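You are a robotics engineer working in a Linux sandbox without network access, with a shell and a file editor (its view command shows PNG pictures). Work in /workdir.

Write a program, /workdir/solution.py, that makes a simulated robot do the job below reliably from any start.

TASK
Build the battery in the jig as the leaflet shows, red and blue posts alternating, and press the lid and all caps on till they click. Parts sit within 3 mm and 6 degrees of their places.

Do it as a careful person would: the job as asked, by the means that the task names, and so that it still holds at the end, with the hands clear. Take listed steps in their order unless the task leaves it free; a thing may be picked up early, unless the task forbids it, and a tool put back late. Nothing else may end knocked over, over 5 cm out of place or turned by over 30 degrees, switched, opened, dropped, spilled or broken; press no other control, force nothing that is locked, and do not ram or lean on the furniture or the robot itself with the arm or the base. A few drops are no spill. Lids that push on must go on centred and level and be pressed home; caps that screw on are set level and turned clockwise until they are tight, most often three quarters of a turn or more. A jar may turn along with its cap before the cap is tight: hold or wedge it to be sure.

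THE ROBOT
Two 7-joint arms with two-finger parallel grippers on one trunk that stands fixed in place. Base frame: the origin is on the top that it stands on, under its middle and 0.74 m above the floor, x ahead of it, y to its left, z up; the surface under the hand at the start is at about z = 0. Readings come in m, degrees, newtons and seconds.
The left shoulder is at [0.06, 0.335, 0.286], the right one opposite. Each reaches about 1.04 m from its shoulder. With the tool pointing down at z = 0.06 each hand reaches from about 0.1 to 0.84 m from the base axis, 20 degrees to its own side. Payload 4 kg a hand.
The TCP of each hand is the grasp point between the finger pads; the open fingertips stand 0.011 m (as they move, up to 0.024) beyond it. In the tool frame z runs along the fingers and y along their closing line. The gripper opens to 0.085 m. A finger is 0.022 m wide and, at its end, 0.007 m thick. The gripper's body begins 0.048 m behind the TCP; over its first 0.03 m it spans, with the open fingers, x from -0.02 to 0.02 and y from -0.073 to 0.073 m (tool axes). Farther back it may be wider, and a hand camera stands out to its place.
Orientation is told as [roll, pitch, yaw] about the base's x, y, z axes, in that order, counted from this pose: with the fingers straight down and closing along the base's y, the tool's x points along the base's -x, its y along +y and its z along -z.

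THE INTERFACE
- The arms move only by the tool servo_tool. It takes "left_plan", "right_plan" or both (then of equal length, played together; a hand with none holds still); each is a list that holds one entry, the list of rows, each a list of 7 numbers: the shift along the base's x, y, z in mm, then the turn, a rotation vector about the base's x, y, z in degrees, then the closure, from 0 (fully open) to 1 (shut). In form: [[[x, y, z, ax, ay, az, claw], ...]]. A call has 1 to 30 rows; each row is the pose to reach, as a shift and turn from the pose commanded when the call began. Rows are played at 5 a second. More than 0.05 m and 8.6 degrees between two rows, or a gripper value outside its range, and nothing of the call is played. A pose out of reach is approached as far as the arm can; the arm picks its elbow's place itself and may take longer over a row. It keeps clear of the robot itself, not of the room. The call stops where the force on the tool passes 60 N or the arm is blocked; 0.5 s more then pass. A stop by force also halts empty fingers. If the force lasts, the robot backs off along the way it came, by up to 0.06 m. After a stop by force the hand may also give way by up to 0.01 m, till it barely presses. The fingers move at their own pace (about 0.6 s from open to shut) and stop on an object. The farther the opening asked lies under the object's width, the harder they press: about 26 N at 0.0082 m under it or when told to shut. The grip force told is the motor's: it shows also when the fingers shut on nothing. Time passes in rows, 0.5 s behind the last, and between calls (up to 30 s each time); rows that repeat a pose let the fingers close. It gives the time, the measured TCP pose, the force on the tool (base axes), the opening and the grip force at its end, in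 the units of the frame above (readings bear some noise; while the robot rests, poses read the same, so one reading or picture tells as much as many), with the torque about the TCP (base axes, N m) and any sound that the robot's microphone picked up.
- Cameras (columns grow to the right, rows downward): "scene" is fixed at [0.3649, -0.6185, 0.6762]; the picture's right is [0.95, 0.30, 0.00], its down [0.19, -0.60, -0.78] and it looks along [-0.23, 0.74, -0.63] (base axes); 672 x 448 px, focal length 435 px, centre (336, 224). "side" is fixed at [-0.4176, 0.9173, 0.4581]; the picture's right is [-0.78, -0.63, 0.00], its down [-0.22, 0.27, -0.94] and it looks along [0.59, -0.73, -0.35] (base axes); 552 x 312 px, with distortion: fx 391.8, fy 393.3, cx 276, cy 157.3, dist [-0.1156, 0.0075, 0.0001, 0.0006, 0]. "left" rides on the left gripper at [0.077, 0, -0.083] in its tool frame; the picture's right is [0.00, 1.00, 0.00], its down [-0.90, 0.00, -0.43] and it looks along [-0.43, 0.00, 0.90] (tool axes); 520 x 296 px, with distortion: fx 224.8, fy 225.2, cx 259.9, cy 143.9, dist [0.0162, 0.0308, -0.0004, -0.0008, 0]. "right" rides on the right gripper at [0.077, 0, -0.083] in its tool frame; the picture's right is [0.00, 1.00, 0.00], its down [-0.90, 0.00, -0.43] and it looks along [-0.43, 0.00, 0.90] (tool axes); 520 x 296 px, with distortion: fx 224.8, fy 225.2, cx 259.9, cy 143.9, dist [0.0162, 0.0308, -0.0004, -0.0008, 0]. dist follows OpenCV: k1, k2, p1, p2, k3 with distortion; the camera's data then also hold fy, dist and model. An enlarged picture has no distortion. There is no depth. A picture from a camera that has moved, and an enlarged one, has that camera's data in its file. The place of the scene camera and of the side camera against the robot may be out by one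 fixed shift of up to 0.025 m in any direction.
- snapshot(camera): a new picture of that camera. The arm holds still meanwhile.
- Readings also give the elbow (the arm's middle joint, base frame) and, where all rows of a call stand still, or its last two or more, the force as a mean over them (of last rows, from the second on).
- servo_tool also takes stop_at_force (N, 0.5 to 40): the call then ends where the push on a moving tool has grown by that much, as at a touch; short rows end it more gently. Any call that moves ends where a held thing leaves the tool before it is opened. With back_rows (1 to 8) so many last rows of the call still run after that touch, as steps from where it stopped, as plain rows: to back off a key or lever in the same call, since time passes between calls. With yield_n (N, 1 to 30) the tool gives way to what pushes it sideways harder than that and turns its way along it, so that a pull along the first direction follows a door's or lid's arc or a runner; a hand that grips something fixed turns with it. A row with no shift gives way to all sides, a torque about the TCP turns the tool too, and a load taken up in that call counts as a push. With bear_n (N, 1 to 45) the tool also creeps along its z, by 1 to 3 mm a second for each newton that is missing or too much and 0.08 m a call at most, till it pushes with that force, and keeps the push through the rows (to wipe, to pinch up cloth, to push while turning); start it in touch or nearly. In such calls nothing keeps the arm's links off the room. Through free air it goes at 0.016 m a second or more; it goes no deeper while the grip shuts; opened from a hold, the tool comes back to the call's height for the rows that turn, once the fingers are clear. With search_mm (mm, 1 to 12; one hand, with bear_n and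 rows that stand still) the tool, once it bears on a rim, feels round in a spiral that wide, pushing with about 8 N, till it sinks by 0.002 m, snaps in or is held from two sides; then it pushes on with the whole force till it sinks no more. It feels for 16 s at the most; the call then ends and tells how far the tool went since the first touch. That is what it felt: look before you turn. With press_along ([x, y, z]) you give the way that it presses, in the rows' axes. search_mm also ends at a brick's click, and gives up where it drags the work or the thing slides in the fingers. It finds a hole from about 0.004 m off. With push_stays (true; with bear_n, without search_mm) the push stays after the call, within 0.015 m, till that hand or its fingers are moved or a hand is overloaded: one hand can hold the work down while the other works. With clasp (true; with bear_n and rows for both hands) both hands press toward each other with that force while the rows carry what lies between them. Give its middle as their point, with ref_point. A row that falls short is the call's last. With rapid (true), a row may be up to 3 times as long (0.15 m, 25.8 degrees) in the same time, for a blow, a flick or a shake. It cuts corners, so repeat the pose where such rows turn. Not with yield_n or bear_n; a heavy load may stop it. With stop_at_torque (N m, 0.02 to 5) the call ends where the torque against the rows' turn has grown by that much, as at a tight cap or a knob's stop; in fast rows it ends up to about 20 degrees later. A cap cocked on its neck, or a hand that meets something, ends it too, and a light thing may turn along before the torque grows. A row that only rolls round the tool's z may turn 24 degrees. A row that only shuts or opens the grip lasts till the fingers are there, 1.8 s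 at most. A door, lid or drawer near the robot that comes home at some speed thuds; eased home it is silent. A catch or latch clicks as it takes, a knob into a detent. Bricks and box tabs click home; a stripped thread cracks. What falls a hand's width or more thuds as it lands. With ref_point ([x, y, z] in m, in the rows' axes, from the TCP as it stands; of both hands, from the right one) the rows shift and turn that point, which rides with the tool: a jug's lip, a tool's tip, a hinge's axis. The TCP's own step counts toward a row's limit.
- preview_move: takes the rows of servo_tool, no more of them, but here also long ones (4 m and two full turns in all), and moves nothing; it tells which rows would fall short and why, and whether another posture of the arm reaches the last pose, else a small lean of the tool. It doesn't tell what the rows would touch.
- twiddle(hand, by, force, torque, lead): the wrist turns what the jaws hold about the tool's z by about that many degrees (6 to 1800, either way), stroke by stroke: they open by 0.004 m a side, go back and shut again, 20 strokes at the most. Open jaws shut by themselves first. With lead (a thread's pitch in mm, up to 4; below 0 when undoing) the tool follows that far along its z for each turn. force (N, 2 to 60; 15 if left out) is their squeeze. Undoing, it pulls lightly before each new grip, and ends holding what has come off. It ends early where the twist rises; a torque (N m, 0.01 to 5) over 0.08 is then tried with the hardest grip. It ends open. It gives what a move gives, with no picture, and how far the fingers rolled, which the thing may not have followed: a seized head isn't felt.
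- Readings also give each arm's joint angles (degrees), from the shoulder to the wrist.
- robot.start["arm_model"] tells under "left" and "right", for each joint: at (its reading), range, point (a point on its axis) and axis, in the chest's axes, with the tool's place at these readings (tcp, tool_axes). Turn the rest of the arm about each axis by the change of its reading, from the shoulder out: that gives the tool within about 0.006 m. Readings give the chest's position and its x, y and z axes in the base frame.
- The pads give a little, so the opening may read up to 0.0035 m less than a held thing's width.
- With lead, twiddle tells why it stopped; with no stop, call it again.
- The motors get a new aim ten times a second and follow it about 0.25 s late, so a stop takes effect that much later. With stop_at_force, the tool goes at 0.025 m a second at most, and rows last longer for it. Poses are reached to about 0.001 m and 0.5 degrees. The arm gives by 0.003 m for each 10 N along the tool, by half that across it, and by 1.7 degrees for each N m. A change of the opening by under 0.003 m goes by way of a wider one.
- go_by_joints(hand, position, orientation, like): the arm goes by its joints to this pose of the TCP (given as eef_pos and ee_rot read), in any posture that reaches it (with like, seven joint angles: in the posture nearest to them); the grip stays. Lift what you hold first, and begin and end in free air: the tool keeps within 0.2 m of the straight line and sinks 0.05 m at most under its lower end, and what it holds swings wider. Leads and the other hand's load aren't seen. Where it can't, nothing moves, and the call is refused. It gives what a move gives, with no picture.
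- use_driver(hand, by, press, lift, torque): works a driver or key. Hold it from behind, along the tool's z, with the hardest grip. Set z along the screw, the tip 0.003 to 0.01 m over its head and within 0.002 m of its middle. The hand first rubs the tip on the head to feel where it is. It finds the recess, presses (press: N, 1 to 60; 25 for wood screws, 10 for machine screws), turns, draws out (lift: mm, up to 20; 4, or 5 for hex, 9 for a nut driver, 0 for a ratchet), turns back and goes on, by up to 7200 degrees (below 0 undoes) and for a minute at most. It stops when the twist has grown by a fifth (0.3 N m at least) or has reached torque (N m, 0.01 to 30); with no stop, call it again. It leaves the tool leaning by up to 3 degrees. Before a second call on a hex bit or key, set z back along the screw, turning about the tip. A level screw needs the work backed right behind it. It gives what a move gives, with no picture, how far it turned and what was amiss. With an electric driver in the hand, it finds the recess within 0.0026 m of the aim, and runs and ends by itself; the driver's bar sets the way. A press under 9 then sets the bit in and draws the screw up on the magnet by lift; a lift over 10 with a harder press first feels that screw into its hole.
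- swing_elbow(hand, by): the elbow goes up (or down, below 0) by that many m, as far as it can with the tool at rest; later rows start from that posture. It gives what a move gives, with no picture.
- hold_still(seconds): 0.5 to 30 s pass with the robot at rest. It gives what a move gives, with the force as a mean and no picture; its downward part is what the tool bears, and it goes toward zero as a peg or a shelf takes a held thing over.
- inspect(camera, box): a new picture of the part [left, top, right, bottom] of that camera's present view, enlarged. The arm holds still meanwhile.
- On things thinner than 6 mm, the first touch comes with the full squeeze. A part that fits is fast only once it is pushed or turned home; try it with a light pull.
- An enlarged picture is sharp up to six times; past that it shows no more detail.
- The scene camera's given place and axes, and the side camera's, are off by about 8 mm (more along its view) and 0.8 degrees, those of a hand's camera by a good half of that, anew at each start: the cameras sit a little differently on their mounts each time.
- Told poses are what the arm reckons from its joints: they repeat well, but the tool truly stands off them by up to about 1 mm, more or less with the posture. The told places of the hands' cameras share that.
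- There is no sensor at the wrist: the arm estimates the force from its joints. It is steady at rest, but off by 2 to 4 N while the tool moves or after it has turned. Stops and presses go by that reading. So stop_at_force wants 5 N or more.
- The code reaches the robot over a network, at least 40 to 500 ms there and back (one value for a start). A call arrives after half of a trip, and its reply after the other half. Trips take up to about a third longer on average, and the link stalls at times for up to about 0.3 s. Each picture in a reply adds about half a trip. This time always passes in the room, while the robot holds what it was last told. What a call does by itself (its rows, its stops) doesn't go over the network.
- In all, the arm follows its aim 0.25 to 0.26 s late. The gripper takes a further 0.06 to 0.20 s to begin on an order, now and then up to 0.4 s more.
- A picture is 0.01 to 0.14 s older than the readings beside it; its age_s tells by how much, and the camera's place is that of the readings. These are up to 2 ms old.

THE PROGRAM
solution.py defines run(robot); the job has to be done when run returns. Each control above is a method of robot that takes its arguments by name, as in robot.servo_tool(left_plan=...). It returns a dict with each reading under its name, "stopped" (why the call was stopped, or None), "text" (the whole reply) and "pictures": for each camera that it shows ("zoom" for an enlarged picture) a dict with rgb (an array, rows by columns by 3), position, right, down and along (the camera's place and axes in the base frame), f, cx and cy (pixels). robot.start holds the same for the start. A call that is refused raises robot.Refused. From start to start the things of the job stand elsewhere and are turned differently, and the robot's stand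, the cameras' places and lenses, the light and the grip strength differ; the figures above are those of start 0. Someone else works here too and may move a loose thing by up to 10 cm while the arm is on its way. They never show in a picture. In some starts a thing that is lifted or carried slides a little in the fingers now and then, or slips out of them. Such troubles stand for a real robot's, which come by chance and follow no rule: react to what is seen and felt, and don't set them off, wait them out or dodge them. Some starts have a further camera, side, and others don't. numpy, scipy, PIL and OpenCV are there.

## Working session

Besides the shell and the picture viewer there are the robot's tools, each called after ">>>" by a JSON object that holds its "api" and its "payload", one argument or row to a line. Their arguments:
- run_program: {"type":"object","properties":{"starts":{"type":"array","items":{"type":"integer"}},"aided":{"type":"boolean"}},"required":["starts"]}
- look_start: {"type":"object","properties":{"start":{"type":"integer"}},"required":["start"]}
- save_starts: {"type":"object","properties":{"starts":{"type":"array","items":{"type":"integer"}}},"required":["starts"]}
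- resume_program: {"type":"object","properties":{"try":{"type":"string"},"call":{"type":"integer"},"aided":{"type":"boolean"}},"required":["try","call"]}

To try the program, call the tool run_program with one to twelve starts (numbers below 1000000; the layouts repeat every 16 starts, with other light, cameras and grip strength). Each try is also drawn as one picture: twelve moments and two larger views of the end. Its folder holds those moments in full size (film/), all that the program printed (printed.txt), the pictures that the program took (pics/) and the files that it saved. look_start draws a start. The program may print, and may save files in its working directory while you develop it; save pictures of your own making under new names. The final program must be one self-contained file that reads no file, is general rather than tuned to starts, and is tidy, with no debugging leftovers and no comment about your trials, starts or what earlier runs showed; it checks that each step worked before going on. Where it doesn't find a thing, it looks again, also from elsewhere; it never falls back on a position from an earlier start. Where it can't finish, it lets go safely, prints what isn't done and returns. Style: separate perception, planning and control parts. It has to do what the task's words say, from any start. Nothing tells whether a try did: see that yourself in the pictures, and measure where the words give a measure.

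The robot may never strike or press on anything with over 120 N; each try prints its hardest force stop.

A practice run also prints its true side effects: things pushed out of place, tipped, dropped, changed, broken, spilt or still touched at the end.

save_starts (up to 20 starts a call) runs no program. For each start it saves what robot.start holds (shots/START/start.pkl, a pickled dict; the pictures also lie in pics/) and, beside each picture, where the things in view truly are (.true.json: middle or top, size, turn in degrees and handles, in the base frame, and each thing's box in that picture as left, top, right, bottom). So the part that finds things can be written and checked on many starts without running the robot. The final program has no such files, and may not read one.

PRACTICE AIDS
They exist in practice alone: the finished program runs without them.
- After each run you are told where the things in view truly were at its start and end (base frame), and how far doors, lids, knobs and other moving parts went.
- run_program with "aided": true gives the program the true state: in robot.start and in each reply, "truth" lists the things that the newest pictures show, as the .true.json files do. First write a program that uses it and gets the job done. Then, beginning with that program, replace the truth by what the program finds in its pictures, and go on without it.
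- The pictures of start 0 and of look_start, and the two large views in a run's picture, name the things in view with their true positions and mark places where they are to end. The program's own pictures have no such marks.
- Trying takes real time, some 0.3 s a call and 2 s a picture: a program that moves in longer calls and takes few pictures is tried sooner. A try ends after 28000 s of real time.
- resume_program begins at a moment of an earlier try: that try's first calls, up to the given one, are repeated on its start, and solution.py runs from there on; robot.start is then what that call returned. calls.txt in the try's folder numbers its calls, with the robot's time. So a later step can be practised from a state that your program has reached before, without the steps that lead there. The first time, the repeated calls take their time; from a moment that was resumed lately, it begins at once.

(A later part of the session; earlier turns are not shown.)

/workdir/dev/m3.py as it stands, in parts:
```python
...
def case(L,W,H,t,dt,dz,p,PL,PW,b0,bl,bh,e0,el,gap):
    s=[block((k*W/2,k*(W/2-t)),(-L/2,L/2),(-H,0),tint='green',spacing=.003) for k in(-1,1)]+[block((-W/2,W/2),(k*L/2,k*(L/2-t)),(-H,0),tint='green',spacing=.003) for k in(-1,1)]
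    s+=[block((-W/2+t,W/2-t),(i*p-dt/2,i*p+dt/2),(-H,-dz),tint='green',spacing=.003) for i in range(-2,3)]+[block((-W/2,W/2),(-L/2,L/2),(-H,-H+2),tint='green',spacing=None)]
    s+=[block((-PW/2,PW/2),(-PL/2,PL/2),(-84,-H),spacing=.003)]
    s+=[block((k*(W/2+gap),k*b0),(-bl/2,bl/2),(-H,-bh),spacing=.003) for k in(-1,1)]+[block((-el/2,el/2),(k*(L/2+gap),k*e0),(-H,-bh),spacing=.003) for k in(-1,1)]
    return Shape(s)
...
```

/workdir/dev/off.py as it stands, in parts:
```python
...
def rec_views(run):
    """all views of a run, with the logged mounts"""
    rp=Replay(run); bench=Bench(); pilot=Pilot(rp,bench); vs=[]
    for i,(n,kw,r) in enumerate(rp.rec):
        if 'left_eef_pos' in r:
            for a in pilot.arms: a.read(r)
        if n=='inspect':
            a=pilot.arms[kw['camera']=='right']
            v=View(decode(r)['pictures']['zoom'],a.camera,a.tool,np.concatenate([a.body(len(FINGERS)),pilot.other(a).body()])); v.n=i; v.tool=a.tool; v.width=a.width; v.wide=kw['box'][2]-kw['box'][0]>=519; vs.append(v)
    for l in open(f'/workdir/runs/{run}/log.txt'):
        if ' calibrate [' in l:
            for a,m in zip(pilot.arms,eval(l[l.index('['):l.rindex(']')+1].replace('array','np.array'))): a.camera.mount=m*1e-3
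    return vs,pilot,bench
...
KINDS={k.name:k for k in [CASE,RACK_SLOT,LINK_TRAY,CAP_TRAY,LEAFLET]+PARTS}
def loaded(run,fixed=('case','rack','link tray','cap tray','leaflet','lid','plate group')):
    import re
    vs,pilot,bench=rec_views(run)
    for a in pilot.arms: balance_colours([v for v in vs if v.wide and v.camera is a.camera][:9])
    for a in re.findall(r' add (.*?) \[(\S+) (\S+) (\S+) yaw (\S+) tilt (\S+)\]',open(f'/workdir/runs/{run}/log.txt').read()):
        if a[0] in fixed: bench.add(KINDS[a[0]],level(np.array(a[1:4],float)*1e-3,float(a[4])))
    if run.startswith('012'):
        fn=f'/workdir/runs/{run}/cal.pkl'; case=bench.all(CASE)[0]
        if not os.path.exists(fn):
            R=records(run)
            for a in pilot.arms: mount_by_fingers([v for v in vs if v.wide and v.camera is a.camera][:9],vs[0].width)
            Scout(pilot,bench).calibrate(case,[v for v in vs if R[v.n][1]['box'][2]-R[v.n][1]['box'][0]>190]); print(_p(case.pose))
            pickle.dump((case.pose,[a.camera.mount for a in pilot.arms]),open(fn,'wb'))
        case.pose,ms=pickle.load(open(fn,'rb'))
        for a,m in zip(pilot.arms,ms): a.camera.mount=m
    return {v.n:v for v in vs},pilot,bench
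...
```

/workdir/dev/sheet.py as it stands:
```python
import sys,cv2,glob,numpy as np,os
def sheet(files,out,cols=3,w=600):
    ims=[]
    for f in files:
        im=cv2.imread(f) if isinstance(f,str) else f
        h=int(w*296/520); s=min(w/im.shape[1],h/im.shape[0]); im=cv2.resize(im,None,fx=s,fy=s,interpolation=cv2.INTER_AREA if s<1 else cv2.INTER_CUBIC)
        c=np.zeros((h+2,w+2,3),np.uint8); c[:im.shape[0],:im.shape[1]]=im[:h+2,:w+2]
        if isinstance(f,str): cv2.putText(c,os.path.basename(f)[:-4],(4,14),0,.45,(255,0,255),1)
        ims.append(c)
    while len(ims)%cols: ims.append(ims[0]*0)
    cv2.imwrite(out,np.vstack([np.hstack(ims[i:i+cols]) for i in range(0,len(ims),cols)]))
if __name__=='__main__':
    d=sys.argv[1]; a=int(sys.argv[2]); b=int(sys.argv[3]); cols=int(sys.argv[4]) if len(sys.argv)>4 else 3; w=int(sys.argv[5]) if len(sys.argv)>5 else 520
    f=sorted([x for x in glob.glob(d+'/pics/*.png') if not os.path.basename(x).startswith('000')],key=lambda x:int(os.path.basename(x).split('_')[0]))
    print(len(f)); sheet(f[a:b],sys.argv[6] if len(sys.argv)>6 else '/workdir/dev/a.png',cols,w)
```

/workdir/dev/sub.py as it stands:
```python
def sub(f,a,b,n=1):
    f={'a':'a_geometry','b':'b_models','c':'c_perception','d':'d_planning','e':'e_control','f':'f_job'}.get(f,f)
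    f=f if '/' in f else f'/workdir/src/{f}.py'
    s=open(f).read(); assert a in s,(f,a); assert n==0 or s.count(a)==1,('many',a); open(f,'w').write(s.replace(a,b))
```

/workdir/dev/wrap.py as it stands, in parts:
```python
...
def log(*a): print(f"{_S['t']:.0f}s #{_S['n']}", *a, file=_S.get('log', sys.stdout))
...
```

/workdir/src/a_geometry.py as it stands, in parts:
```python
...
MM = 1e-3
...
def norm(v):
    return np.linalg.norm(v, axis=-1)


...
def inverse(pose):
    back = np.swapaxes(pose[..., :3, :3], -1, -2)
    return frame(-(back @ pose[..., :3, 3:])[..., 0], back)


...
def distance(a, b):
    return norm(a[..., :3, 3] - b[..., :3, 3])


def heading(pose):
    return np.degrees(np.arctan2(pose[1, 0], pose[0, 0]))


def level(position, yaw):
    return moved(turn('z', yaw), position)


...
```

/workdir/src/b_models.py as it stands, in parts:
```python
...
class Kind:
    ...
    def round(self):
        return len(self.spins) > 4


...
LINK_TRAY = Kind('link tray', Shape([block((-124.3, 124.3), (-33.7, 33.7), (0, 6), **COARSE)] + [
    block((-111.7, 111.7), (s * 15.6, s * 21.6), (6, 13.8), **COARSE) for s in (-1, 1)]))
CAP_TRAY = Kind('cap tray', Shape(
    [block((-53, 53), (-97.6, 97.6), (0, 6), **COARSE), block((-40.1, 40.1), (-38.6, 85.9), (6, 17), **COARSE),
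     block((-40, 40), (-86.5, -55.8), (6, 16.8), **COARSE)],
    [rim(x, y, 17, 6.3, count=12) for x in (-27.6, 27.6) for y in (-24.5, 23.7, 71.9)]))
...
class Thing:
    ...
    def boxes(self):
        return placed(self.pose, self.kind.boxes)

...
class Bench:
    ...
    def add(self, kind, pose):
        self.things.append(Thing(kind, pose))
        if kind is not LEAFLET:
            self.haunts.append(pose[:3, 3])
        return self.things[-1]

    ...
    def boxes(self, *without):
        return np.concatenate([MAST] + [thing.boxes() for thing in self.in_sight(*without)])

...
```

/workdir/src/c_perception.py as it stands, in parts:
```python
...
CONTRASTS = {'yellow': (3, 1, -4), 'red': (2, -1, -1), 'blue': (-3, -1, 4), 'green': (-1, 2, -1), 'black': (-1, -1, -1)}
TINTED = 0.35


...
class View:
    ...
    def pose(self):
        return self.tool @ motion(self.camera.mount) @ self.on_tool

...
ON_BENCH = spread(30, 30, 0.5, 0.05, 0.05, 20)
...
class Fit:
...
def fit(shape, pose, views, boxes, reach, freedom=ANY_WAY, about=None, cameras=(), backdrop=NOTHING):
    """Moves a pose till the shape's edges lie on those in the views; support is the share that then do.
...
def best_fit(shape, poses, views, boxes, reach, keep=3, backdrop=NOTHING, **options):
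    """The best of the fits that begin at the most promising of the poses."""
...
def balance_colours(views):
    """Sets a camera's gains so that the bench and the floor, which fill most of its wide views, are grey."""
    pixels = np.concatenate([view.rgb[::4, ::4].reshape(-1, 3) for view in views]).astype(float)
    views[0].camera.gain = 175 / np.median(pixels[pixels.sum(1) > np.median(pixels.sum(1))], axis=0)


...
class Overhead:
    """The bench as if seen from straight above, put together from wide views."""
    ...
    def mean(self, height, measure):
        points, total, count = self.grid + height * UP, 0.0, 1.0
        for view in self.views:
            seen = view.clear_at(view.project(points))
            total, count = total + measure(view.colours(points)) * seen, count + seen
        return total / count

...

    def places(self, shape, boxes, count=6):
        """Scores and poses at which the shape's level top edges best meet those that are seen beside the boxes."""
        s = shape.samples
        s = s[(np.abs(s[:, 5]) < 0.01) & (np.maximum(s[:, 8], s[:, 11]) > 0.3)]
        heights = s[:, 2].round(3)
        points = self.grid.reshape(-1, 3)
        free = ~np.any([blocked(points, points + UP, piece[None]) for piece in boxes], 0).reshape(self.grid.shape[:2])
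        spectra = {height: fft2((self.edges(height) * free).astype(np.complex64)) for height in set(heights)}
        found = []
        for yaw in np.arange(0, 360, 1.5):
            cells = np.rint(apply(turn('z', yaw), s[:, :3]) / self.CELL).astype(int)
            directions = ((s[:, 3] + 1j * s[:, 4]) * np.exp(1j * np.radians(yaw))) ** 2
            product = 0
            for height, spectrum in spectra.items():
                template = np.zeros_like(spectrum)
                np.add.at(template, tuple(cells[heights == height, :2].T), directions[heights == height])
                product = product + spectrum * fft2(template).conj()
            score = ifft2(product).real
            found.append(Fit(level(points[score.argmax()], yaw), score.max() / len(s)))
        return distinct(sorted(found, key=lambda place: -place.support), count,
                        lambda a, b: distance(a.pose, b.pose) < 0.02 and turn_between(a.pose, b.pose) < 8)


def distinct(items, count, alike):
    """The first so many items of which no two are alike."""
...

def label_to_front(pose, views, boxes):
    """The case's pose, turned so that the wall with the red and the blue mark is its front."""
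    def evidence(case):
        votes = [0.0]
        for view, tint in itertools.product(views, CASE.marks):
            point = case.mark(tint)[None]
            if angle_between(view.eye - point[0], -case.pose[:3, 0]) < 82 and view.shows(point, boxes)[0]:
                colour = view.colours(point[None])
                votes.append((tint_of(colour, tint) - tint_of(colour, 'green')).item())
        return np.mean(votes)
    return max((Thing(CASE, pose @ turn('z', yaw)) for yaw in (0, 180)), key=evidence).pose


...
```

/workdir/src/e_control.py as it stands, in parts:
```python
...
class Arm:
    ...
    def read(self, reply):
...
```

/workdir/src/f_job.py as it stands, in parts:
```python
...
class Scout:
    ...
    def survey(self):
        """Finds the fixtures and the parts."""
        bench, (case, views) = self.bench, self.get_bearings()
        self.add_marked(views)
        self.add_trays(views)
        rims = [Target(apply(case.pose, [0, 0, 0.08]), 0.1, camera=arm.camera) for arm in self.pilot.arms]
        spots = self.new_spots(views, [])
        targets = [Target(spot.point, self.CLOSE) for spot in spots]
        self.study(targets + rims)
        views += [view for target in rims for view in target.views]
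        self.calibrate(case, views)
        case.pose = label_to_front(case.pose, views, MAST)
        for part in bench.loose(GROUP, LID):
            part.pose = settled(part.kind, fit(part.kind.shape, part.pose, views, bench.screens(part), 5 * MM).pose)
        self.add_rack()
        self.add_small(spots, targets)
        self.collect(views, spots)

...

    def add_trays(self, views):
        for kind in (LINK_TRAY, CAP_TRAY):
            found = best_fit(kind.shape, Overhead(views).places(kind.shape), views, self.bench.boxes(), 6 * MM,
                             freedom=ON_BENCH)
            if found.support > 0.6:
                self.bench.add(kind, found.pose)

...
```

```bash
cd /workdir && cat src/e_control.py; cat dev/wrap.py; ls runs | tail -30
```

```text
# ======================================================================================================
# Control
# ======================================================================================================

FINGERS_DOWN = np.diag([-1.0, 1.0, -1.0])
CLICKS = {'snap': 1, 'click': 1, 'pop': -1}


class Trouble(Exception):
    """A step did not go as planned."""


class Lost(Trouble):
    """A part is not where it was believed to be."""

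    def __init__(self, part, how):
        super().__init__(f'a {part.kind.name} {how}')
        self.part = part


class Arm:
    """The motions and readings of one arm. Its strain is how far the commanded place lies beyond the measured one."""

    def __init__(self, robot, side):
        self.robot, self.side = robot, side
        axes = robot.start['arm_model'][side]['point']
        self.chain = Chain(np.add(robot.start['chest position'], [*axes[0][:2], axes[1][2]]))
        self.opening = OPEN
        self.load, self.hold = None, None
        self.shunned, self.clicks = [], 0
        self.read(robot.start)
        self.camera = Camera(robot.start['pictures'][side], self.tool)

    def read(self, reply):
        position, angles, elbow, self.joints, self.force, self.width = (
            reply[f'{self.side}_{name}']
            for name in ('eef_pos', 'ee_rot', 'elbow', 'joint angles', 'ft_force', 'grip_width'))
        self.tool = frame(position, Rotation.from_euler('xyz', angles, degrees=True).as_matrix() @ FINGERS_DOWN)
        self.elbow, self.strain = np.array(elbow), np.zeros(3)
        self.clicks += sum(value * str(reply.get('heard')).count(sound) for sound, value in CLICKS.items())
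        return reply

    @property
    def posture(self):
        return self.chain.posture(self.tool, self.chain.outward * self.joints[6] / 2)

    def hand(self):
        """The boxes of the hand and of what it holds, in the tool's frame."""
        boxes = hand_boxes(min(self.width, OPEN), 0.0)
        return np.concatenate([boxes, placed(self.hold, self.load.kind.boxes)]) if self.load else boxes

    def body(self, pieces=None):
        return self.chain.body(self.tool, self.hand()[:pieces], self.elbow)

    def play(self, poses, **options):
        turns = Rotation.from_matrix(poses[:, :3, :3] @ self.tool[:3, :3].T).as_rotvec(degrees=True)
        closure = max(1 - self.opening / OPEN, 0)
        rows = np.c_[(poses[:, :3, 3] - self.tool[:3, 3] - self.strain) / MM, turns, np.full(len(poses), closure)]
        reply = self.read(self.robot.servo_tool(**{f'{self.side}_plan': [rows.tolist()]}, **options))
        if 'stop_at_force' in options and not reply['stopped'] and norm(self.force) > 10:
            self.strain = poses[-1, :3, 3] - self.tool[:3, 3]
        if self.load and 'left the tool' in str(reply['stopped']):
            self.read(self.robot.hold_still(seconds=0.5))
        if self.load:
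            self.load.pose = self.tool @ self.hold
            if self.width < 3 * MM:
                part, self.load = self.load, None
                raise Lost(part, 'has slipped out of the fingers')
        return reply

    def follow(self, way):
        """Moves along closely spaced poses, with a gentle start and end."""
        stride = 0.035 if self.load else 0.044
        effort = np.r_[0, np.cumsum(np.maximum(distance(way[1:], way[:-1]) / stride,
                                               turn_between(way[1:], way[:-1]) / 7.5) + 1e-9)]
        ends = np.linspace(0, effort[-1], int(effort[-1] / 22) + 2)
        for first, last in zip(ends, ends[1:]):
            count = int(last - first) + 1
            marks = first + (last - first) * np.r_[(np.arange(count) + 0.5) / count, 1, 1]
            reply = self.play(way[np.minimum(np.searchsorted(effort, marks), len(way) - 1)])
            if reply['stopped'] or 'out of reach' in reply['text']:
                raise Trouble(f"the {self.side} arm was held up: {reply['stopped'] or 'out of reach'}")
            if last < ends[-1]:
                self.raise_elbow()

    def glide(self, pose):
        self.follow(between(self.tool, pose, np.linspace(0, 1, 200)))

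    def feel(self, *poses, force=6.0, then_down=0.0):
        """Moves slowly through some poses, and on downwards more slowly still. Tells whether a touch ended that."""
        rows = []
        for a, b in zip((self.tool, *poses), poses):
            count = min(int(distance(a, b) / (5 * MM) + turn_between(a, b) / 4) + 1, 16 // len(poses))
            rows += list(between(a, b, np.arange(1, count + 1) / count))
        last = rows[-1] if rows else self.tool
        rows += [moved(last, -down * UP) for down in np.linspace(0, then_down, int(then_down / (1.6 * MM)) + 2)[1:]]
        reply = self.play(np.array(rows), stop_at_force=force)
        if 'out of reach' in reply['text']:
            raise Trouble(f'the {self.side} arm cannot reach that far')
        return bool(reply['stopped'])

    def push(self, force):
        """Bears down, from a touch, so slowly that the force (N) is hardly overshot."""
        depths = np.linspace(0, 0.012 + 0.4 * MM * force, 31)[1:, None]
        self.play(moved(self.tool, -depths * UP), stop_at_force=min(force, 40))

    def feel_round(self, force):
        """Bears down and feels round for the hole or the post."""
        self.play(np.array([self.tool] * 3), bear_n=force, search_mm=4, press_along=[0, 0, -1])

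    def set_fingers(self, opening):
        self.opening = opening
        self.play(np.array([self.tool] * 2))

    def let_go(self, opening):
        self.load = None
        self.set_fingers(opening)

    def set_down(self):
        """Lowers what the hand holds till it bears, lets go of it and draws back."""
        while self.tool[2, 3] > 0.01 and not self.feel(moved(self.tool, -0.06 * UP)):
            pass
        self.let_go(self.width + 0.015)
        self.glide(self.tool @ BACK @ BACK)

    def raise_elbow(self, beyond=30):
        """Brings the elbow back to the top where it has wandered."""
        if abs(self.joints[2]) > beyond and self.posture[1] > 8:
            with contextlib.suppress(self.robot.Refused):
                self.read(self.robot.swing_elbow(hand=self.side, by=0.3))

    def unwind(self, pose):
        """Goes by the joints to the standard posture for a pose."""
        posture, sense = self.chain.posture(pose), self.chain.outward
        like = np.insert(posture * [-sense, 1, 1, sense, 1, sense], 2, 0.0)
        angles = Rotation.from_matrix(pose[:3, :3] @ FINGERS_DOWN).as_euler('xyz', degrees=True)
        self.read(self.robot.go_by_joints(hand=self.side, position=pose[:3, 3].tolist(),
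                                          orientation=angles.tolist(), like=like.tolist()))

    def picture(self, point=None, radius=None):
        """The hand camera's whole view, or the part of it round a point."""
        half = middle = self.camera.size / 2
        if point is not None:
            (pixel,), (depth,) = self.camera.pixels(self.tool, point[None])
            ratio = norm(point - self.camera.lens(self.tool)[:3, 3]) / depth
            half = middle * np.clip(radius * ratio * self.camera.focal / depth / middle[1], 1 / 6, 1)
            middle = np.clip(pixel, half, self.camera.size - half)
        corners = np.rint(np.r_[middle - half, middle + half]).astype(int)
        return self.robot.inspect(camera=self.side, box=corners.tolist())['pictures']['zoom']


class Pilot:
    """Moves the two arms round the things on the bench and round each other."""

    HIGH = 0.36

    def __init__(self, robot, bench):
        self.robot, self.bench = robot, bench
        self.arms = [Arm(robot, 'left'), Arm(robot, 'right')]
        self.busy = self.arms[0]

    @property
    def clicks(self):
        """How many parts have been heard to click home and not to come loose again."""
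        return sum(arm.clicks for arm in self.arms)

    def other(self, arm):
        return self.arms[arm is self.arms[0]]

    def space(self, arm, *without, parked=True):
        """The arm's room, with the other arm parked or as it stands."""
        other = self.other(arm)
        body = other.chain.body(other.chain.parked(), OPEN_HAND) if parked else other.body()
        obstacles = np.concatenate([self.bench.boxes(arm.load, other.load, *without), self.bench.fence(), body])
        return Space(arm.chain, obstacles, arm.posture, arm.shunned)

    def spaces(self, *without):
        return [self.space(arm, *without) for arm in self.arms]

    def get_ready(self):
        for arm in self.arms:
            if arm.tool[2, 3] < self.HIGH:
                arm.glide(moved(arm.tool, (self.HIGH - arm.tool[2, 3]) * UP))
            if arm.joints[1] > 0:
                arm.raise_elbow()
        for arm in self.arms:
            if abs(arm.joints[2]) > 30 or arm.chain.slack(arm.posture) < 0:
                arm.unwind(arm.chain.parked(-arm.chain.outward * np.clip(arm.joints[6], -120, 120)))

    def go(self, arm, goal):
        for last_try in (False, True):
            way = self.space(arm, parked=False).route(goal, arm.hand())
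            if way is None and arm.tool[2, 3] < self.HIGH / 2:
                arm.feel(arm.tool @ BACK)
            if way is None:
                raise Trouble(f'the {arm.side} arm finds no way')
            try:
                arm.follow(way)
                return arm.raise_elbow()
            except Trouble as trouble:
                if last_try or 'out of reach' not in str(trouble):
                    raise
                arm.raise_elbow(beyond=5)

    def park(self, arm):
        goal = arm.chain.parked(-np.clip(arm.posture[5], -150, 150))
        if distance(arm.tool, goal) > 0.01:
            self.go(arm, goal)

    def travel(self, arm, goal):
        """Takes an arm to a pose; the other one first parks if it is anywhere near the way."""
        chain, other = arm.chain, self.other(arm)
        elbows, tools = chain.forward(np.linspace(arm.posture, chain.posture(goal), 12))
        swept = np.concatenate([chain.links(elbows, tools), placed(tools, arm.hand())], 1)
        if gaps(swept, other.body()[len(COLUMN):], 0.15).min() < 0.15:
            self.park(other)
        self.busy = arm
        self.go(arm, goal)

    def reach_viewpoint(self, arm, tool):
        """Takes an open hand to a pose. Tells whether it got there."""
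        arm.opening = OPEN
        with contextlib.suppress(Trouble), self.visit(arm, tool, tool):
            return True
        return False

    @contextlib.contextmanager
    def visit(self, arm, tool, start):
        """Takes an arm to the start of its work at a tool pose. On trouble it draws back there and shuns that pose."""
        arrived = False
        try:
            self.travel(arm, start)
            arrived = True
            yield
        except Trouble as trouble:
            if not isinstance(trouble, Lost):
                arm.shunned.append(tool)
            if arrived and distance(arm.tool, start) > 5 * MM:
                arm.glide(start)
            raise

    def set_aside(self, arm):
        """Sets down a part, however it is held, at a roomy place if the arm gets to one. Gives the part."""
        part, space = arm.load, self.space(arm)
        tools = np.reshape([moved(ALL_ROUND @ frame(rotation=FINGERS_DOWN), point + 0.14 * UP)
                            for point in roomy_places(part.kind, self.bench, [space])], (-1, 4, 4))
        tools = tools[space.clearance(tools, arm.hand(), 0.02) > 0.01]
        with contextlib.suppress(Trouble):
            if len(tools):
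                self.travel(arm, tools[arm.chain.seconds(arm.chain.posture(tools), space.now).argmin()])
        if arm.load:
            arm.set_down()
        return part

    def withdraw(self):
        """Sets down whatever is still held and takes the hands away."""
        for arm in sorted(self.arms, key=lambda arm: arm is not self.busy):
            with contextlib.suppress(Trouble, self.robot.Refused):
                if arm.load:
                    self.set_aside(arm)
            with contextlib.suppress(Trouble, self.robot.Refused):
                self.park(arm)

    def look(self, arm, point=None, radius=None):
        robot = np.concatenate([arm.body(len(FINGERS)), self.other(arm).body()])
        return View(arm.picture(point, radius), arm.camera, arm.tool, robot)
# ---------------- development wrapper (not part of the final file)
import os, sys, pickle, time, traceback
np.set_printoptions(precision=4, suppress=True, linewidth=190)
_S = dict(t=0.0, n=0, pics=0, truth={})
def _p(T): 
    return f"[{T[0,3]*1e3:.1f} {T[1,3]*1e3:.1f} {T[2,3]*1e3:.1f} yaw {heading(T):.1f} tilt {angle_between(T[:3,2],UP):.1f}]"
def log(*a): print(f"{_S['t']:.0f}s #{_S['n']}", *a, file=_S.get('log', sys.stdout))
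class _Rec:
    def __init__(s, robot):
        s.r = robot; s.start = robot.start; s.Refused = robot.Refused; s.f = open('rec.pkl', 'wb'); s.put('start', {}, robot.start)
    def put(s, name, kw, r):
        r = dict(r); r['pictures'] = {k: dict(p, rgb=cv2.imencode('.png', p['rgb'])[1]) for k, p in r.get('pictures', {}).items()}
        pickle.dump((name, kw, r), s.f); s.f.flush()
    def __getattr__(s, name):
        def call(**kw):
            _S['n'] += 1
            try: r = getattr(s.r, name)(**kw)
            except s.Refused as e:
                log('REFUSED', name, e); s.put(name, kw, {'refused': str(e)}); raise
            s.put(name, kw, r); _S['t'] = r.get('time', _S['t'])
            extra = [l for l in r['text'].split('\n') if not l.startswith(('left_', 'right_', 'chest', 'time', 'left joints', 'right joints'))]
            if name == 'servo_tool' and extra:
                side = 'left' if 'left_plan' in kw else 'right'
                log('  reply', r[side + '_eef_pos'], 'F', r[side + '_ft_force'], 'w', r[side + '_grip_width'], ' | '.join(extra)[:230])
            elif name in ('swing_elbow', 'go_by_joints'): log('  ' + name, kw['hand'], r[kw['hand'] + '_joint angles'])
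            return r
        return call
def _spy(owner, name, show):
    old = owner[name] if isinstance(owner, dict) else getattr(owner, name)
    def new(*a, **k):
        t = time.process_time(); r = old(*a, **k); m = show(r, *a, **k)
        if m: log(name, m, f'cpu {time.process_time()-t:.1f}' if time.process_time() - t > .5 else '')
        return r
    owner.__setitem__(name, new) if isinstance(owner, dict) else setattr(owner, name, new)
_G = globals()
_spy(Bench, 'add', lambda r, *a: f'{r.kind.name} {_p(r.pose)}')
_spy(Pilot, 'go', lambda r, s, arm, goal: f'{arm.side} {_p(arm.tool)} q {np.round(arm.joints).astype(int)}')
_spy(_G, 'find_case', lambda r, *a: f'{_p(r.pose)} {r.support:.2f}')
_spy(Scout, 'calibrate', lambda r, s, c, v: str([(a.camera.mount * 1e3).round(2) for a in s.pilot.arms]))
_spy(_G, 'find_marked', lambda r, k, *a: f'{k.name} {[round(float(f.support), 2) for f in r]}')
_spy(_G, 'find_small', lambda r, k, spot, views, *a: f'{spot.tint} {np.rint(spot.point * 1e3)} views {[v.n for v in views]} ' + (f'{r[0].name} {_p(r[1].pose)} {r[1].support:.2f}' if r[0] else 'none'))
def _tag(v, *a): v.n = _S['n']
_spy(Pilot, 'look', _tag)
_spy(Trouble, '__init__', lambda r, s, m: 'TROUBLE ' + m)
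def _truth(s, arm, thing):
    if 'truth' not in s.pilot.robot.start or thing.kind is CASE: return ''
    T = s.pilot.robot.snapshot(camera=arm.side).get('truth') or []
    T = [t for t in T if t['name'].split()[-1] == thing.kind.name.split()[-1]]
    if not T: return ' no truth'
    t = min(T, key=lambda t: norm(t['centre'] - thing.middle))
    return f" err {((thing.middle - t['centre']) * 1e3).round(1)} true tilt {t['tilt']} yaw {t['yaw']}"
_refit = Scout.refit
def _refit2(s, arm, thing, *a, **k):
    old = thing.pose; r = _refit(s, arm, thing, *a, **k); new = old if r is None else r; d = step_of(inverse(arm.tool) @ new @ inverse(old) @ arm.tool)
    log('  refit', 'held' if thing is arm.load else '', thing.kind.name, f"sup {_S['sup']:.2f}", 'NONE' if r is None else _p(new), 'moved', ((new - old)[:3, 3] * 1e3).round(1), np.degrees(d[3:]).round(1), _truth(s, arm, Thing(thing.kind, new)))
    with open('fits.pkl', 'ab') as f: pickle.dump((_S['view'], s.bench.things.index(thing), thing is arm.load, [(t.kind.name, t.pose, t.seat and t.seat.name) for t in s.bench.things], a, k, r), f)
    return r
Scout.refit = _refit2
_spy(Pilot, 'look', lambda v, *a: _S.update(view=v.n))
_spy(_G, 'best_fit', lambda r, *a, **k: _S.update(sup=r.support))
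def _before(owner, name, show):
    old = getattr(owner, name)
    def new(*a, **k):
        m = show(*a, **k)
        if m: log(name, m)
        return old(*a, **k)
    setattr(owner, name, new)
_before(Fitter, 'take', lambda s, arm, part, tool, w: f'{arm.side} {part.kind.name} {_p(part.pose)} w {w*1e3:.0f} lean {angle_between(tool[:3,2],-UP):.0f} in tool {((inverse(tool) @ part.pose)[:3,3]*1e3).round(1)}')
_before(Fitter, 'put', lambda s, arm, tool, base: f'{arm.side} {"seat" if base else "bench"} {_p(tool @ arm.hold)} lean {angle_between(tool[:3,2],-UP):.0f}')
_spy(Fitter, 'lower', lambda r, s, arm, tool, base: f'off {((arm.tool - tool)[:3, 3] * 1e3).round(1)}')
_spy(Arm, 'set_fingers', lambda r, arm, o: f'{o*1e3:.1f} -> {arm.width*1e3:.1f} F {arm.force}')
def _save(s):
    seat = s.seat
    st = dict(things=[(t.kind.name, t.pose, t.seat and t.seat.name) for t in s.bench.things], seat=seat.name, seen=[(t.kind.name, t.pose) for t in s.scout.missing], clicks=s.pilot.clicks, haunts=s.bench.haunts,
              arms=[(vars(a.camera), a.chain.shoulder, a.opening, s.bench.things.index(a.load) if a.load else None, a.hold, a.shunned) for a in s.pilot.arms], tools=[a.tool for a in s.pilot.arms], n=_S['n'])
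    with open('states.pkl', 'ab') as f: pickle.dump(st, f)
    return seat.name
_before(Fitter, 'advance', _save)
_spy(Fitter, 'fill', lambda r, s: f'DONE {s.seat.name} clicks {s.pilot.clicks}')
_before(Fitter, 'press', lambda s, part, F: f'{part.kind.name} {_p(part.pose)} {F} N')
def _resume(robot):
    """when resumed at a checkpoint of an earlier try, take over its state"""
    import glob
    pos = np.array([robot.start[s + '_eef_pos'] for s in ('left', 'right')]); best = None
    for fn in sorted(glob.glob('/workdir/runs/*/states.pkl')):
        with open(fn, 'rb') as f:
            while True:
                try: st = pickle.load(f)
                except Exception: break
                e = np.abs(pos - [t[:3, 3] for t in st['tools']]).max()
                if fn.split('_start')[-1].split('/')[0].split('_')[0] == os.getcwd().split('_start')[-1].split('_')[0] and (best is None or e < best[0] - 1e-5): best = (e, st, fn)
    e, st, fn = best; _S['n'] = st['n']; log('resumed', fn, e)
    first = pickle.load(open(fn.replace('states', 'rec'), 'rb'))[2]
    for k in ('arm_model',): robot.start.setdefault(k, first[k])
    robot.start['pictures'] = {s: dict(rgb=np.zeros((9, 9, 3)), position=[0, 0, 0], right=[1, 0, 0], down=[0, 1, 0], along=[0, 0, 1], f=1, cx=1, cy=1) for s in ('left', 'right')}
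    kinds = {k.name: k for k in [CASE, RACK_SLOT, LINK_TRAY, CAP_TRAY, LEAFLET] + PARTS}
    def survey(s):
        s.bench.things[:] = [Thing(kinds[n], p, next((x for x in steps if x.name == f), f)) for n, p, f in st['things']]; s.missing = [Thing(kinds[n], p) for n, p in st['seen']]; s.pilot.arms[0].clicks = st['clicks']; s.bench.haunts = st.get('haunts') or [t[1][:3, 3] for t in pickle.load(open(fn, 'rb'))['things'] if t[0] != 'leaflet']
        for a, (cam, sh, a.opening, k, a.hold, a.shunned) in zip(s.pilot.arms, st['arms']):
            vars(a.camera).update(cam); a.load = None if k is None else s.bench.things[k]
        log('calibrate', str([(a.camera.mount * 1e3).round(2) for a in s.pilot.arms]))
    Scout.survey = survey; Pilot.get_ready = lambda s: None
    steps = leaflet_steps(); _G['leaflet_steps'] = lambda: steps[[s.name for s in steps].index(st['seat']):]
_run = run
def run(robot):
    _S['log'] = open('log.txt', 'w', buffering=1)
    try:
        if robot.start.get('time', 1) > 0: _resume(robot)
        _run(_Rec(robot))
    except BaseException: log(traceback.format_exc()); raise
    log('END cpu', round(time.process_time()))
015_start0
016_start0
017_start0
018_start0
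018_start13
018_start15
018_start6
019_start17
019_start18
019_start21
019_start26
020_start17
021_start19
021_start20
021_start23
021_start24
021_start25
021_start27
021_start28
021_start30
022_start25
023_start24
024_start16
024_start22
024_start29
024_start31
024_start33
024_start34
024_start37
024_start42
```

```bash
cd /workdir && cat > dev/t18.py <<'E'
import sys,re; sys.path.insert(0,'dev')
from off import *
for run in sys.argv[1:]:
    txt=open(f'{run}/log.txt').read().split(' advance ')[0]
    A=[(a[0],level(np.array(a[1:4],float)*1e-3,float(a[4]))) for a in re.findall(r' add (.*?) \[(\S+) (\S+) (\S+) yaw (\S+) tilt (\S+)\]',txt)]
    for tray,names in (('link tray',('cell link',)),('cap tray',('vent cap','red terminal cap','blue terminal cap'))):
        T=[p for n,p in A if n==tray]
        if not T: print(run,'no',tray); continue
        print(run[9:],tray[:4],*[sorted(tuple(((inverse(T[0])@p)[:3,3]*1e3).round().astype(int).tolist()) for n,p in A if n==m) for m in names])
E
python3 dev/t18.py runs/018* runs/019* runs/021* runs/024* | sort -k2,2 -s | tr -d ' '
```

```text
start0cap[(-128,15,11),(-113,295,11),(-6,274,11),(42,-160,11),(151,216,11),(245,185,11)][(70,-96,9)][(-12,-18,26)]
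start13cap[(-98,40,12),(-9,-134,12),(0,244,12),(15,167,19),(117,79,12),(147,-29,12)][(-71,-99,9)][(-23,-62,25)]
start15cap[(-89,-71,12),(-43,-122,12),(-39,-45,20),(25,122,14),(91,-180,12),(233,15,12)][(-120,23,9)][(62,-105,9)]
start6cap[(-94,369,12),(-93,-87,12),(-26,331,10),(19,-144,12),(82,-90,12),(103,77,12)][(27,-78,25)][(-103,-127,10)]
start17cap[(-89,-122,12),(-8,106,12),(42,207,14),(76,86,14),(259,-42,12),(300,145,12)][(67,-136,9)][(95,221,9)]
start18cap[(-108,37,14),(-22,235,11),(8,193,19),(73,15,11),(82,60,9),(192,305,11)][(94,-134,9)][(196,219,9)]
start21cap[(-47,421,12),(-44,-48,20),(133,-98,12),(210,247,12),(216,292,12),(270,162,12)][(24,160,15)][(55,213,10)]
start26cap[(-118,281,12),(-31,273,12),(-25,344,12),(111,-11,12),(202,215,12),(220,164,12)][(-86,-137,10)][(181,108,10)]
start19cap[(-100,-127,12),(-99,-38,12),(-33,247,12),(-30,288,12),(59,136,18),(195,310,12)][(31,223,9)][(-4,-144,9)]
start20cap[(-134,12,11),(-62,353,11),(23,240,19),(102,168,17),(166,-32,11),(220,340,11)][(-115,-31,8)][(-96,-124,8)]
start23cap[(-72,-151,12),(-33,288,12),(-19,124,12),(57,78,12),(125,-123,12),(316,25,12)][(0,83,26)][(-72,-74,10)]
start24cap[(-118,255,11),(-116,309,11),(-64,333,11),(-18,107,11),(104,75,11),(142,174,18)][(168,53,8)][(80,-134,8)]
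start25cap[(-95,-21,12),(-36,365,12),(-15,-192,12),(18,133,17),(160,278,12),(227,209,12)][(63,-72,12)][(66,67,9)]
start27cap[(-121,-77,11),(-82,-53,11),(-32,-47,19),(184,300,11),(201,254,11),(235,77,11)][(109,-116,8)][(72,-24,8)]
start28cap[(-102,-134,12),(-80,344,12),(-61,390,12),(-25,320,12),(2,-190,12),(27,23,21)][(208,116,10)][(216,177,10)]
start30cap[(-102,219,12),(-35,378,12),(36,222,10),(181,289,12),(190,239,12),(270,104,12)][(-76,-33,10)][(231,41,10)]
start16cap[(-128,13,11),(-114,293,11),(-8,272,11),(42,-162,11),(149,214,11),(244,184,11)][(69,-98,8)][(-12,-21,24)]
start22cap[(-94,-87,12),(-94,370,12),(-25,331,10),(18,-145,12),(82,-92,12),(103,76,12)][(26,-79,25)][(-104,-128,10)]
start29cap[(-99,39,12),(-10,-134,12),(0,243,12),(15,166,19),(116,78,12),(146,-30,12)][(-72,-99,9)][(-24,-62,26)]
start31cap[(-90,-72,12),(-44,-123,12),(-40,-46,19),(25,123,15),(90,-181,12),(233,14,12)][(-121,22,10)][(62,-105,10)]
start33cap[(-90,-122,12),(-8,106,12),(43,208,14),(77,86,12),(260,-43,12),(301,144,12)][(66,-136,9)][(95,221,9)]
start34cap[(-108,37,11),(-23,235,13),(8,192,18),(73,14,11),(82,59,9),(192,306,11)][(95,-135,8)][(195,220,8)]
start37cap[(-46,422,12),(-45,-48,18),(133,-97,12),(210,247,12),(216,292,12),(270,162,12)][(24,160,14)][(55,214,10)]
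start42cap[(-118,281,12),(-30,273,12),(-25,345,12),(112,-11,12),(202,216,12),(220,164,12)][(-85,-137,9)][(181,108,9)]
start0link[(-128,45,6),(-124,-98,6),(15,-7,16),(131,-72,6),(134,-188,6)]
start13link[(-160,130,6),(-104,135,6),(37,294,11),(115,-59,6),(120,336,6)]
start15link[(-157,190,6),(-110,249,6),(116,301,6),(136,117,6),(178,20,6)]
start6link[(-140,-65,6),(-137,-176,6),(16,51,6),(107,-234,6),(139,-128,6)]
start17link[(-123,83,6),(-12,-44,6),(15,-136,6),(105,40,13),(298,-69,6)]
start18link[(-173,-238,6),(-122,270,6),(-91,129,6),(43,55,6),(130,-258,6)]
start21link[(-144,-312,6),(-116,122,6),(37,-194,6),(45,-78,6),(93,-164,6)]
start26link[(-168,-254,6),(-167,211,6),(-2,292,11),(60,-108,6),(131,102,6)]
start19link[(-165,51,6),(-80,189,6),(-26,306,6),(75,-305,6),(108,330,6)]
start20link[(-174,154,6),(109,-150,6),(126,280,6),(164,126,6),(174,-30,6)]
start23link[(-135,-94,6),(-22,116,6),(-9,201,6),(64,-282,11),(129,-192,6)]
start24link[(-177,-172,6),(-158,-226,6),(-26,-278,9),(127,178,6),(173,-83,6)]
start25link[(-141,147,6),(-37,51,9),(44,43,9),(126,333,6),(139,177,6)]
start27link[(-133,150,6),(-124,208,6),(-90,95,6),(115,309,6),(153,245,6)]
start28link[(-182,-197,6),(-13,56,9),(18,-128,6),(64,-1,18),(178,106,6)]
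start30link[(-149,189,7),(-96,-310,7),(-47,209,13),(126,18,15),(187,-203,7)]
start16link[(-127,46,6),(-124,-98,6),(15,-7,16),(132,-71,6),(135,-189,6)]
start22link[(-139,129,6),(-106,235,6),(-16,-52,6),(138,175,6),(141,64,6)]
start29link[(-159,130,6),(-104,135,6),(39,294,11),(115,-60,6),(122,335,6)]
start31link[(-179,-19,6),(-136,-117,6),(-116,-300,6),(111,-249,6),(158,-188,7)]
start33link[(-124,82,6),(-13,-45,6),(15,-137,6),(105,40,13),(299,-69,6)]
start34link[(-131,257,5),(-44,-55,5),(90,-129,5),(121,-271,5),(171,236,5)]
start37link[(78,-351,5),(272,-182,5),(354,-131,5),(387,-185,5),(511,-360,5)]
start42link[(-131,-102,6),(-60,108,6),(2,-292,11),(167,-212,6),(168,254,6)]
```

```bash
cd /workdir && cat > dev/t18.py <<'E'
import sys,re; sys.path.insert(0,'dev')
from off import *
for run in sys.argv[1:]:
    txt=open(f'{run}/log.txt').read().split(' advance ')[0]
    A=[(a[0],level(np.array(a[1:4],float)*1e-3,float(a[4]))) for a in re.findall(r' add (.*?) \[(\S+) (\S+) (\S+) yaw (\S+) tilt (\S+)\]',txt)]
    C=[p for n,p in A if n=='case'][0]
    print(run[9:],(C[:2,3]*1e3).round(),round(heading(C)),*[f"{n} {((p-C)[:2,3]*1e3).round()} {heading(p):.0f}" for n,p in A if 'tray' in n or n=='leaflet'])
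E
python3 dev/t18.py runs/018* runs/019* runs/021* runs/024*37
```

```text
start0 [202. 197.] 0 leaflet [190. 104.] -1 link tray [ -21. -174.] 180 cap tray [ -82. -340.] -0
start13 [ 198. -102.] 0 leaflet [200.  -7.] -12 link tray [ -16. -174.] -0 cap tray [ -77. -340.] -0
start15 [ 200. -201.] 0 leaflet [213. -23.] -3 link tray [ -20. -175.] 0 cap tray [ -80. -340.] 0
start6 [ 199. -202.] 0 leaflet [208.   1.] -11 link tray [ -20. -175.] 180 cap tray [ -80. -340.] -0
start17 [201.   0.] 0 leaflet [194.  88.] 3 link tray [ -20. -176.] 0 cap tray [ -81. -340.] -0
start18 [200. 150.] 0 leaflet [179. -92.] 3 link tray [ -20. -176.] 0 cap tray [ -80. -341.] -0
start21 [ 200. -100.] 0 leaflet [192.  96.] -2 link tray [ -20. -175.] 0 cap tray [ -80. -340.] 0
start26 [ 200. -199.] 0 leaflet [219.   9.] -11 link tray [ -20. -176.] 0 cap tray [ -80. -341.] 0
start19 [ 201. -100.] 0 leaflet [182.   3.] 8 link tray [ -21. -175.] -0 cap tray [ -81. -340.] -0
start20 [201. 199.] 0 leaflet [201.  97.] -4 link tray [ -20. -176.] 0 cap tray [ -80. -340.] -0
start23 [ 200. -199.] 0 leaflet [168.  34.] -4 link tray [ -20. -176.] -180 cap tray [ -79. -341.] 0
start24 [201. 199.] 0 leaflet [202. -16.] 14 link tray [ -20. -175.] -0 cap tray [ -81. -339.] -0
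start25 [201. -99.] 0 leaflet [213.  27.] 10 link tray [ -21. -175.] -0 cap tray [ -81. -340.] -0
start27 [200. 200.] 0 leaflet [181.  88.] 4 link tray [ -20. -175.] -0 cap tray [ -81. -340.] -0
start28 [ 200. -199.] 0 leaflet [210. -17.] 1 link tray [ -20. -176.] 0 cap tray [ -79. -341.] 0
start30 [ 201. -100.] 0 leaflet [157.  34.] 5 link tray [ -20. -176.] 0 cap tray [ -81. -341.] -0
start37 [ 200. -100.] 0 leaflet [192.  96.] -2 link tray [219.   8.] -93 cap tray [ -80. -340.] 0
```

```bash
cd /workdir && cat > /tmp/e.py <<'E'
exec(open('dev/sub.py').read())
sub('c','''    def places(self, shape, boxes, count=6):
        """Scores and poses at which the shape's level top edges best meet those that are seen beside the boxes."""
''','''    def places(self, shape, jig, boxes):
        """The poses near the jig and square to it at which a shape's top edges best meet those beside the boxes."""
''')
sub('c','''        for yaw in np.arange(0, 360, 1.5):
''','''        for yaw in heading(jig) + np.arange(0, 360, 90):
''')
sub('c','''            score = ifft2(product).real
            found.append(Fit(level(points[score.argmax()], yaw), score.max() / len(s)))
        return distinct(sorted(found, key=lambda place: -place.support), count,
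''','''            scores = ifft2(product).real.ravel() / len(s) * (norm(points - jig[:3, 3]) < 0.45)
            found += [Fit(level(points[k], yaw), scores[k]) for k in np.argsort(scores)[-40:]]
        return distinct(sorted(found, key=lambda place: -place.support), 6,
''')
sub('c','''def label_to_front(''','''def find_tray(kind, views, jig, boxes):
    """The fit of a tray. Its support is the mean of those in the overhead picture and in the views."""
    fits = [(place, fit(kind.shape, place.pose, views, boxes, 6 * MM, ON_BENCH))
            for place in Overhead(views).places(kind.shape, jig, boxes)]
    return max((Fit(found.pose, (place.support + found.support) / 2) for place, found in fits),
               key=lambda found: found.support)


def label_to_front(''')
sub('f','''    def add_trays(self, views):
        for kind in (LINK_TRAY, CAP_TRAY):
            found = best_fit(kind.shape, Overhead(views).places(kind.shape), views, self.bench.boxes(), 6 * MM,
                             freedom=ON_BENCH)
            if found.support > 0.6:
''','''    def add_trays(self, case, views):
        for kind in (CAP_TRAY, LINK_TRAY):
            found = find_tray(kind, views, case.pose, self.bench.boxes())
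            if found.support > 0.3:
''')
sub('f','self.add_trays(views)','self.add_trays(case, views)')
E
python3 /tmp/e.py; cat > dev/t17.py <<'E'
import sys; sys.path.insert(0,'dev')
from off import *
for run in sys.argv[2:]:
    V,pilot,bench=loaded(run,('case','leaflet','lid','plate group')); W=[v for v in V.values() if v.wide and v.n<60]
    bench.things=bench.things[:9]; C=bench.things[0].pose
    l=[l for l in open(f'runs/{run}/log.txt') if ' calibrate [' in l][0]
    meds=[]
    for a,m in zip(pilot.arms,eval(l[l.index('['):l.rindex(']')+1].replace('array','np.array'))):
        a.camera.mount=m*1e-3; own=[v for v in W if v.camera is a.camera]; med=175/a.camera.gain.mean(); meds.append(round(med))
        if float(sys.argv[1]):
            for v in own: v.rgb=np.clip(v.rgb*(float(sys.argv[1])/med),0,255).astype(np.uint8)
            balance_colours(own)
    for kind,off in ((CAP_TRAY,(-.08,-.34)),(LINK_TRAY,(-.02,-.175))):
        ps=Overhead(W).places(kind.shape,C,bench.boxes())
        fs=[fit(kind.shape,p.pose,W,bench.boxes(),6*MM,ON_BENCH) for p in ps]
        o=distinct(sorted(zip(ps,fs),key=lambda x:-x[0].support-x[1].support),3,lambda a,b: distance(a[1].pose,b[1].pose)<.003)
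        print(run[4:],meds,kind.name[:4],*[f'| {((f.pose[:2,3]-C[:2,3]-off)*1e3).round()} {p.support:.2f} {f.support:.2f}' for p,f in o],flush=True)
        bench.add(kind,o[0][1].pose)
E
(python3 dev/t17.py 0 024_start37 024_start42 024_start16 024_start22 021_start23 021_start28 > /tmp/a.txt 2>&1 &) ; timeout 550 python3 dev/t17.py 300 024_start37 024_start42 024_start16 024_start22 021_start23 021_start28; sleep 5; cat /tmp/a.txt
```

```text
start37 [187, 255] cap  | [ 38. 165.] nan 0.03 | [ 37. 145.] nan 0.03 | [ 37. 191.] nan 0.04
start37 [187, 255] link | [-20.   4.] nan 0.15 | [-22. -20.] nan 0.08 | [-24.  25.] nan 0.08
start42 [158, 176] cap  | [ 0. -1.] 0.34 0.78 | [ 0. 47.] 0.33 0.67 | [ 53. 682.] 0.21 0.68
start42 [158, 176] link | [-0. -0.] 0.28 0.76 | [19. -0.] 0.25 0.69 | [ 12. 478.] 0.18 0.64
start16 [170, 170] cap  | [-1. -0.] 0.36 0.84 | [-1. 46.] 0.31 0.69 | [ 55. 578.] 0.20 0.63
start16 [170, 170] link | [ 0. -1.] 0.20 0.63 | [-24.  48.] 0.18 0.54 | [ 1. 49.] 0.18 0.52
start22 [185, 165] cap  | [ 1. -1.] 0.30 0.73 | [ 1. 47.] 0.27 0.68 | [ 52. 682.] 0.19 0.65
start22 [185, 165] link | [ 0. -1.] 0.28 0.75 | [-22.  -1.] 0.24 0.71 | [17. -1.] 0.24 0.68
start23 [206, 181] cap  | [ 1. -0.] 0.28 0.78 | [ 1. 47.] 0.24 0.65 | [ 52. 682.] 0.20 0.66
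start23 [206, 181] link | [ 1. 11.] 0.24 0.47 | [  1. -15.] 0.23 0.46 | [20. 11.] 0.21 0.42
start28 [175, 172] cap  | [ 1. -1.] 0.34 0.82 | [ 1. 47.] 0.31 0.67 | [ 52. 680.] 0.20 0.67
start28 [175, 172] link | [ 0. -0.] 0.28 0.80 | [22. -0.] 0.25 0.73 | [40. -0.] 0.24 0.70
start37 [187, 255] cap  | [-0. -0.] 0.34 0.77 | [-0. 47.] 0.33 0.70 | [ 53. 681.] 0.22 0.75
start37 [187, 255] link | [-0. -1.] 0.27 0.71 | [-20.  -1.] 0.22 0.66 | [21. -1.] 0.23 0.64
start42 [158, 176] cap  | [-0. -1.] 0.61 0.98 | [ 0. 47.] 0.48 0.80 | [ -0. -19.] 0.30 0.68
start42 [158, 176] link | [-0. -0.] 0.47 0.94 | [22. -0.] 0.42 0.87 | [46. -0.] 0.40 0.82
start16 [170, 170] cap  | [-1. -0.] 0.51 0.95 | [-0. 47.] 0.42 0.83 | [-0. 93.] 0.26 0.69
start16 [170, 170] link | [-0. -1.] 0.44 0.93 | [20. -1.] 0.37 0.85 | [-24.  -0.] 0.35 0.86
start22 [185, 165] cap  | [ 1. -1.] 0.55 0.97 | [ 1. 47.] 0.41 0.81 | [  1. -20.] 0.25 0.69
start22 [185, 165] link | [ 1. -1.] 0.45 0.94 | [21. -1.] 0.39 0.86 | [45. -1.] 0.38 0.78
start23 [206, 181] cap  | [ 1. -1.] 0.52 0.94 | [ 1. 47.] 0.37 0.74 | [  1. -20.] 0.24 0.69
start23 [206, 181] link | [ 0. -1.] 0.39 0.90 | [21. -0.] 0.34 0.82 | [49. -0.] 0.33 0.75
start28 [175, 172] cap  | [ 1. -1.] 0.55 0.97 | [ 1. 47.] 0.41 0.77 | [ 1. 28.] 0.28 0.66
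start28 [175, 172] link | [ 0. -0.] 0.41 0.95 | [22. -0.] 0.36 0.89 | [41. -0.] 0.35 0.85
numpy/_core/fromnumeric.py:3860: RuntimeWarning: Mean of empty slice.
  return _methods._mean(a, axis=axis, dtype=dtype,
numpy/_core/_methods.py:136: RuntimeWarning: invalid value encountered in divide
  ret = um.true_divide(
/workdir/src/c_perception.py:275: RuntimeWarning: invalid value encountered in divide
  return square / (np.abs(square) + 0.3)
```

```bash
cd /workdir && cat > /tmp/e.py <<'E'
exec(open('dev/sub.py').read())
sub('c','pixels.sum(1) > np.median','pixels.sum(1) >= np.median')
sub('c','''            return square / (np.abs(square) + 0.3)''','''            return square / (np.abs(square) + SOFT)''')
sub('c','TINTED = 0.35','TINTED = 0.35\nSOFT = float(__import__("os").environ.get("SOFT",0.3))')
E
python3 /tmp/e.py; (SOFT=0.08 python3 dev/t17.py 0 024_start37 024_start42 024_start16 024_start22 021_start23 021_start28 > /tmp/a.txt 2>&1 &) ; SOFT=0.08 timeout 550 python3 dev/t17.py 300 024_start37 024_start42 024_start16 024_start22 021_start23 021_start28; sleep 5; cat /tmp/a.txt; python3 - <<'E'
import glob,cv2,numpy as np
L=[]
for f in sorted(glob.glob('/workdir/shots/*/pics/*left.png')+glob.glob('/workdir/shots/*/pics/*right.png')):
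    p=cv2.imread(f).reshape(-1,3).astype(float); L.append(int(np.median(p[p.sum(1)>=np.median(p.sum(1))])))
print(sorted(L))
E
```

```text
start37 [187, 255] cap  | [ 51. 681.] 0.25 0.72 | [-0. -0.] 0.30 0.61 | [-0. 47.] 0.31 0.58
start37 [187, 255] link | [-0. -1.] 0.22 0.50 | [-22.  -1.] 0.18 0.48 | [19. -1.] 0.19 0.46
start42 [157, 176] cap  | [ 0. -1.] 0.42 0.78 | [ 0. 47.] 0.39 0.67 | [ 53. 682.] 0.25 0.68
start42 [157, 176] link | [-0. -0.] 0.36 0.76 | [19. -0.] 0.31 0.69 | [45. -0.] 0.29 0.63
start16 [170, 170] cap  | [-1. -0.] 0.45 0.84 | [-1. 46.] 0.38 0.68 | [ 44. 578.] 0.24 0.64
start16 [170, 170] link | [ 0. -1.] 0.28 0.63 | [19. -1.] 0.24 0.56 | [-24.  48.] 0.23 0.54
start22 [185, 165] cap  | [ 1. -1.] 0.36 0.73 | [ 1. 47.] 0.32 0.68 | [ 52. 682.] 0.23 0.65
start22 [185, 165] link | [ 0. -1.] 0.36 0.75 | [-22.  -1.] 0.30 0.71 | [17. -1.] 0.31 0.68
start23 [206, 181] cap  | [ 1. -0.] 0.38 0.78 | [ 1. 47.] 0.30 0.65 | [162.  25.] 0.24 0.46
start23 [206, 181] link | [ 1. -1.] 0.33 0.74 | [-12. -15.] 0.28 0.44 | [ 29. -14.] 0.28 0.40
start28 [175, 172] cap  | [ 1. -1.] 0.43 0.82 | [ 1. 47.] 0.36 0.68 | [ 52. 674.] 0.23 0.65
start28 [175, 172] link | [ 0. -0.] 0.36 0.80 | [22. -0.] 0.31 0.73 | [40. -0.] 0.30 0.70
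start37 [187, 255] cap  | [-0. -0.] 0.42 0.77 | [-0. 47.] 0.38 0.70 | [ 53. 681.] 0.25 0.75
start37 [187, 255] link | [-0. -1.] 0.35 0.71 | [-20.  -1.] 0.29 0.66 | [21. -1.] 0.31 0.64
start42 [157, 176] cap  | [-0. -1.] 0.69 0.98 | [ 0. 47.] 0.54 0.80 | [ -0. -19.] 0.35 0.68
start42 [157, 176] link | [-0. -0.] 0.55 0.94 | [22. -0.] 0.49 0.87 | [46. -0.] 0.46 0.82
start16 [170, 170] cap  | [-1. -0.] 0.59 0.94 | [-0. 47.] 0.49 0.83 | [-0. 93.] 0.31 0.69
start16 [170, 170] link | [-0. -1.] 0.53 0.93 | [20. -1.] 0.46 0.85 | [-24.  -0.] 0.42 0.86
start22 [185, 165] cap  | [ 1. -1.] 0.63 0.97 | [ 1. 47.] 0.47 0.81 | [  1. -20.] 0.30 0.69
start22 [185, 165] link | [ 1. -1.] 0.53 0.94 | [22. -1.] 0.45 0.86 | [51. -1.] 0.44 0.76
start23 [206, 181] cap  | [ 1. -1.] 0.60 0.94 | [ 1. 47.] 0.42 0.74 | [  1. -20.] 0.30 0.69
start23 [206, 181] link | [ 0. -1.] 0.48 0.90 | [21. -0.] 0.42 0.82 | [49. -0.] 0.40 0.75
start28 [175, 172] cap  | [ 1. -1.] 0.63 0.97 | [ 1. 47.] 0.46 0.77 | [ 1. 28.] 0.33 0.66
start28 [175, 172] link | [ 0. -0.] 0.48 0.95 | [22. -0.] 0.41 0.89 | [41. -0.] 0.41 0.85
[115, 135, 135, 136, 149, 152, 154, 154, 154, 155, 155, 155, 156, 157, 158, 161, 162, 167, 169, 170, 170, 171, 172, 172, 174, 174, 179, 185, 188, 188, 195, 197]
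```

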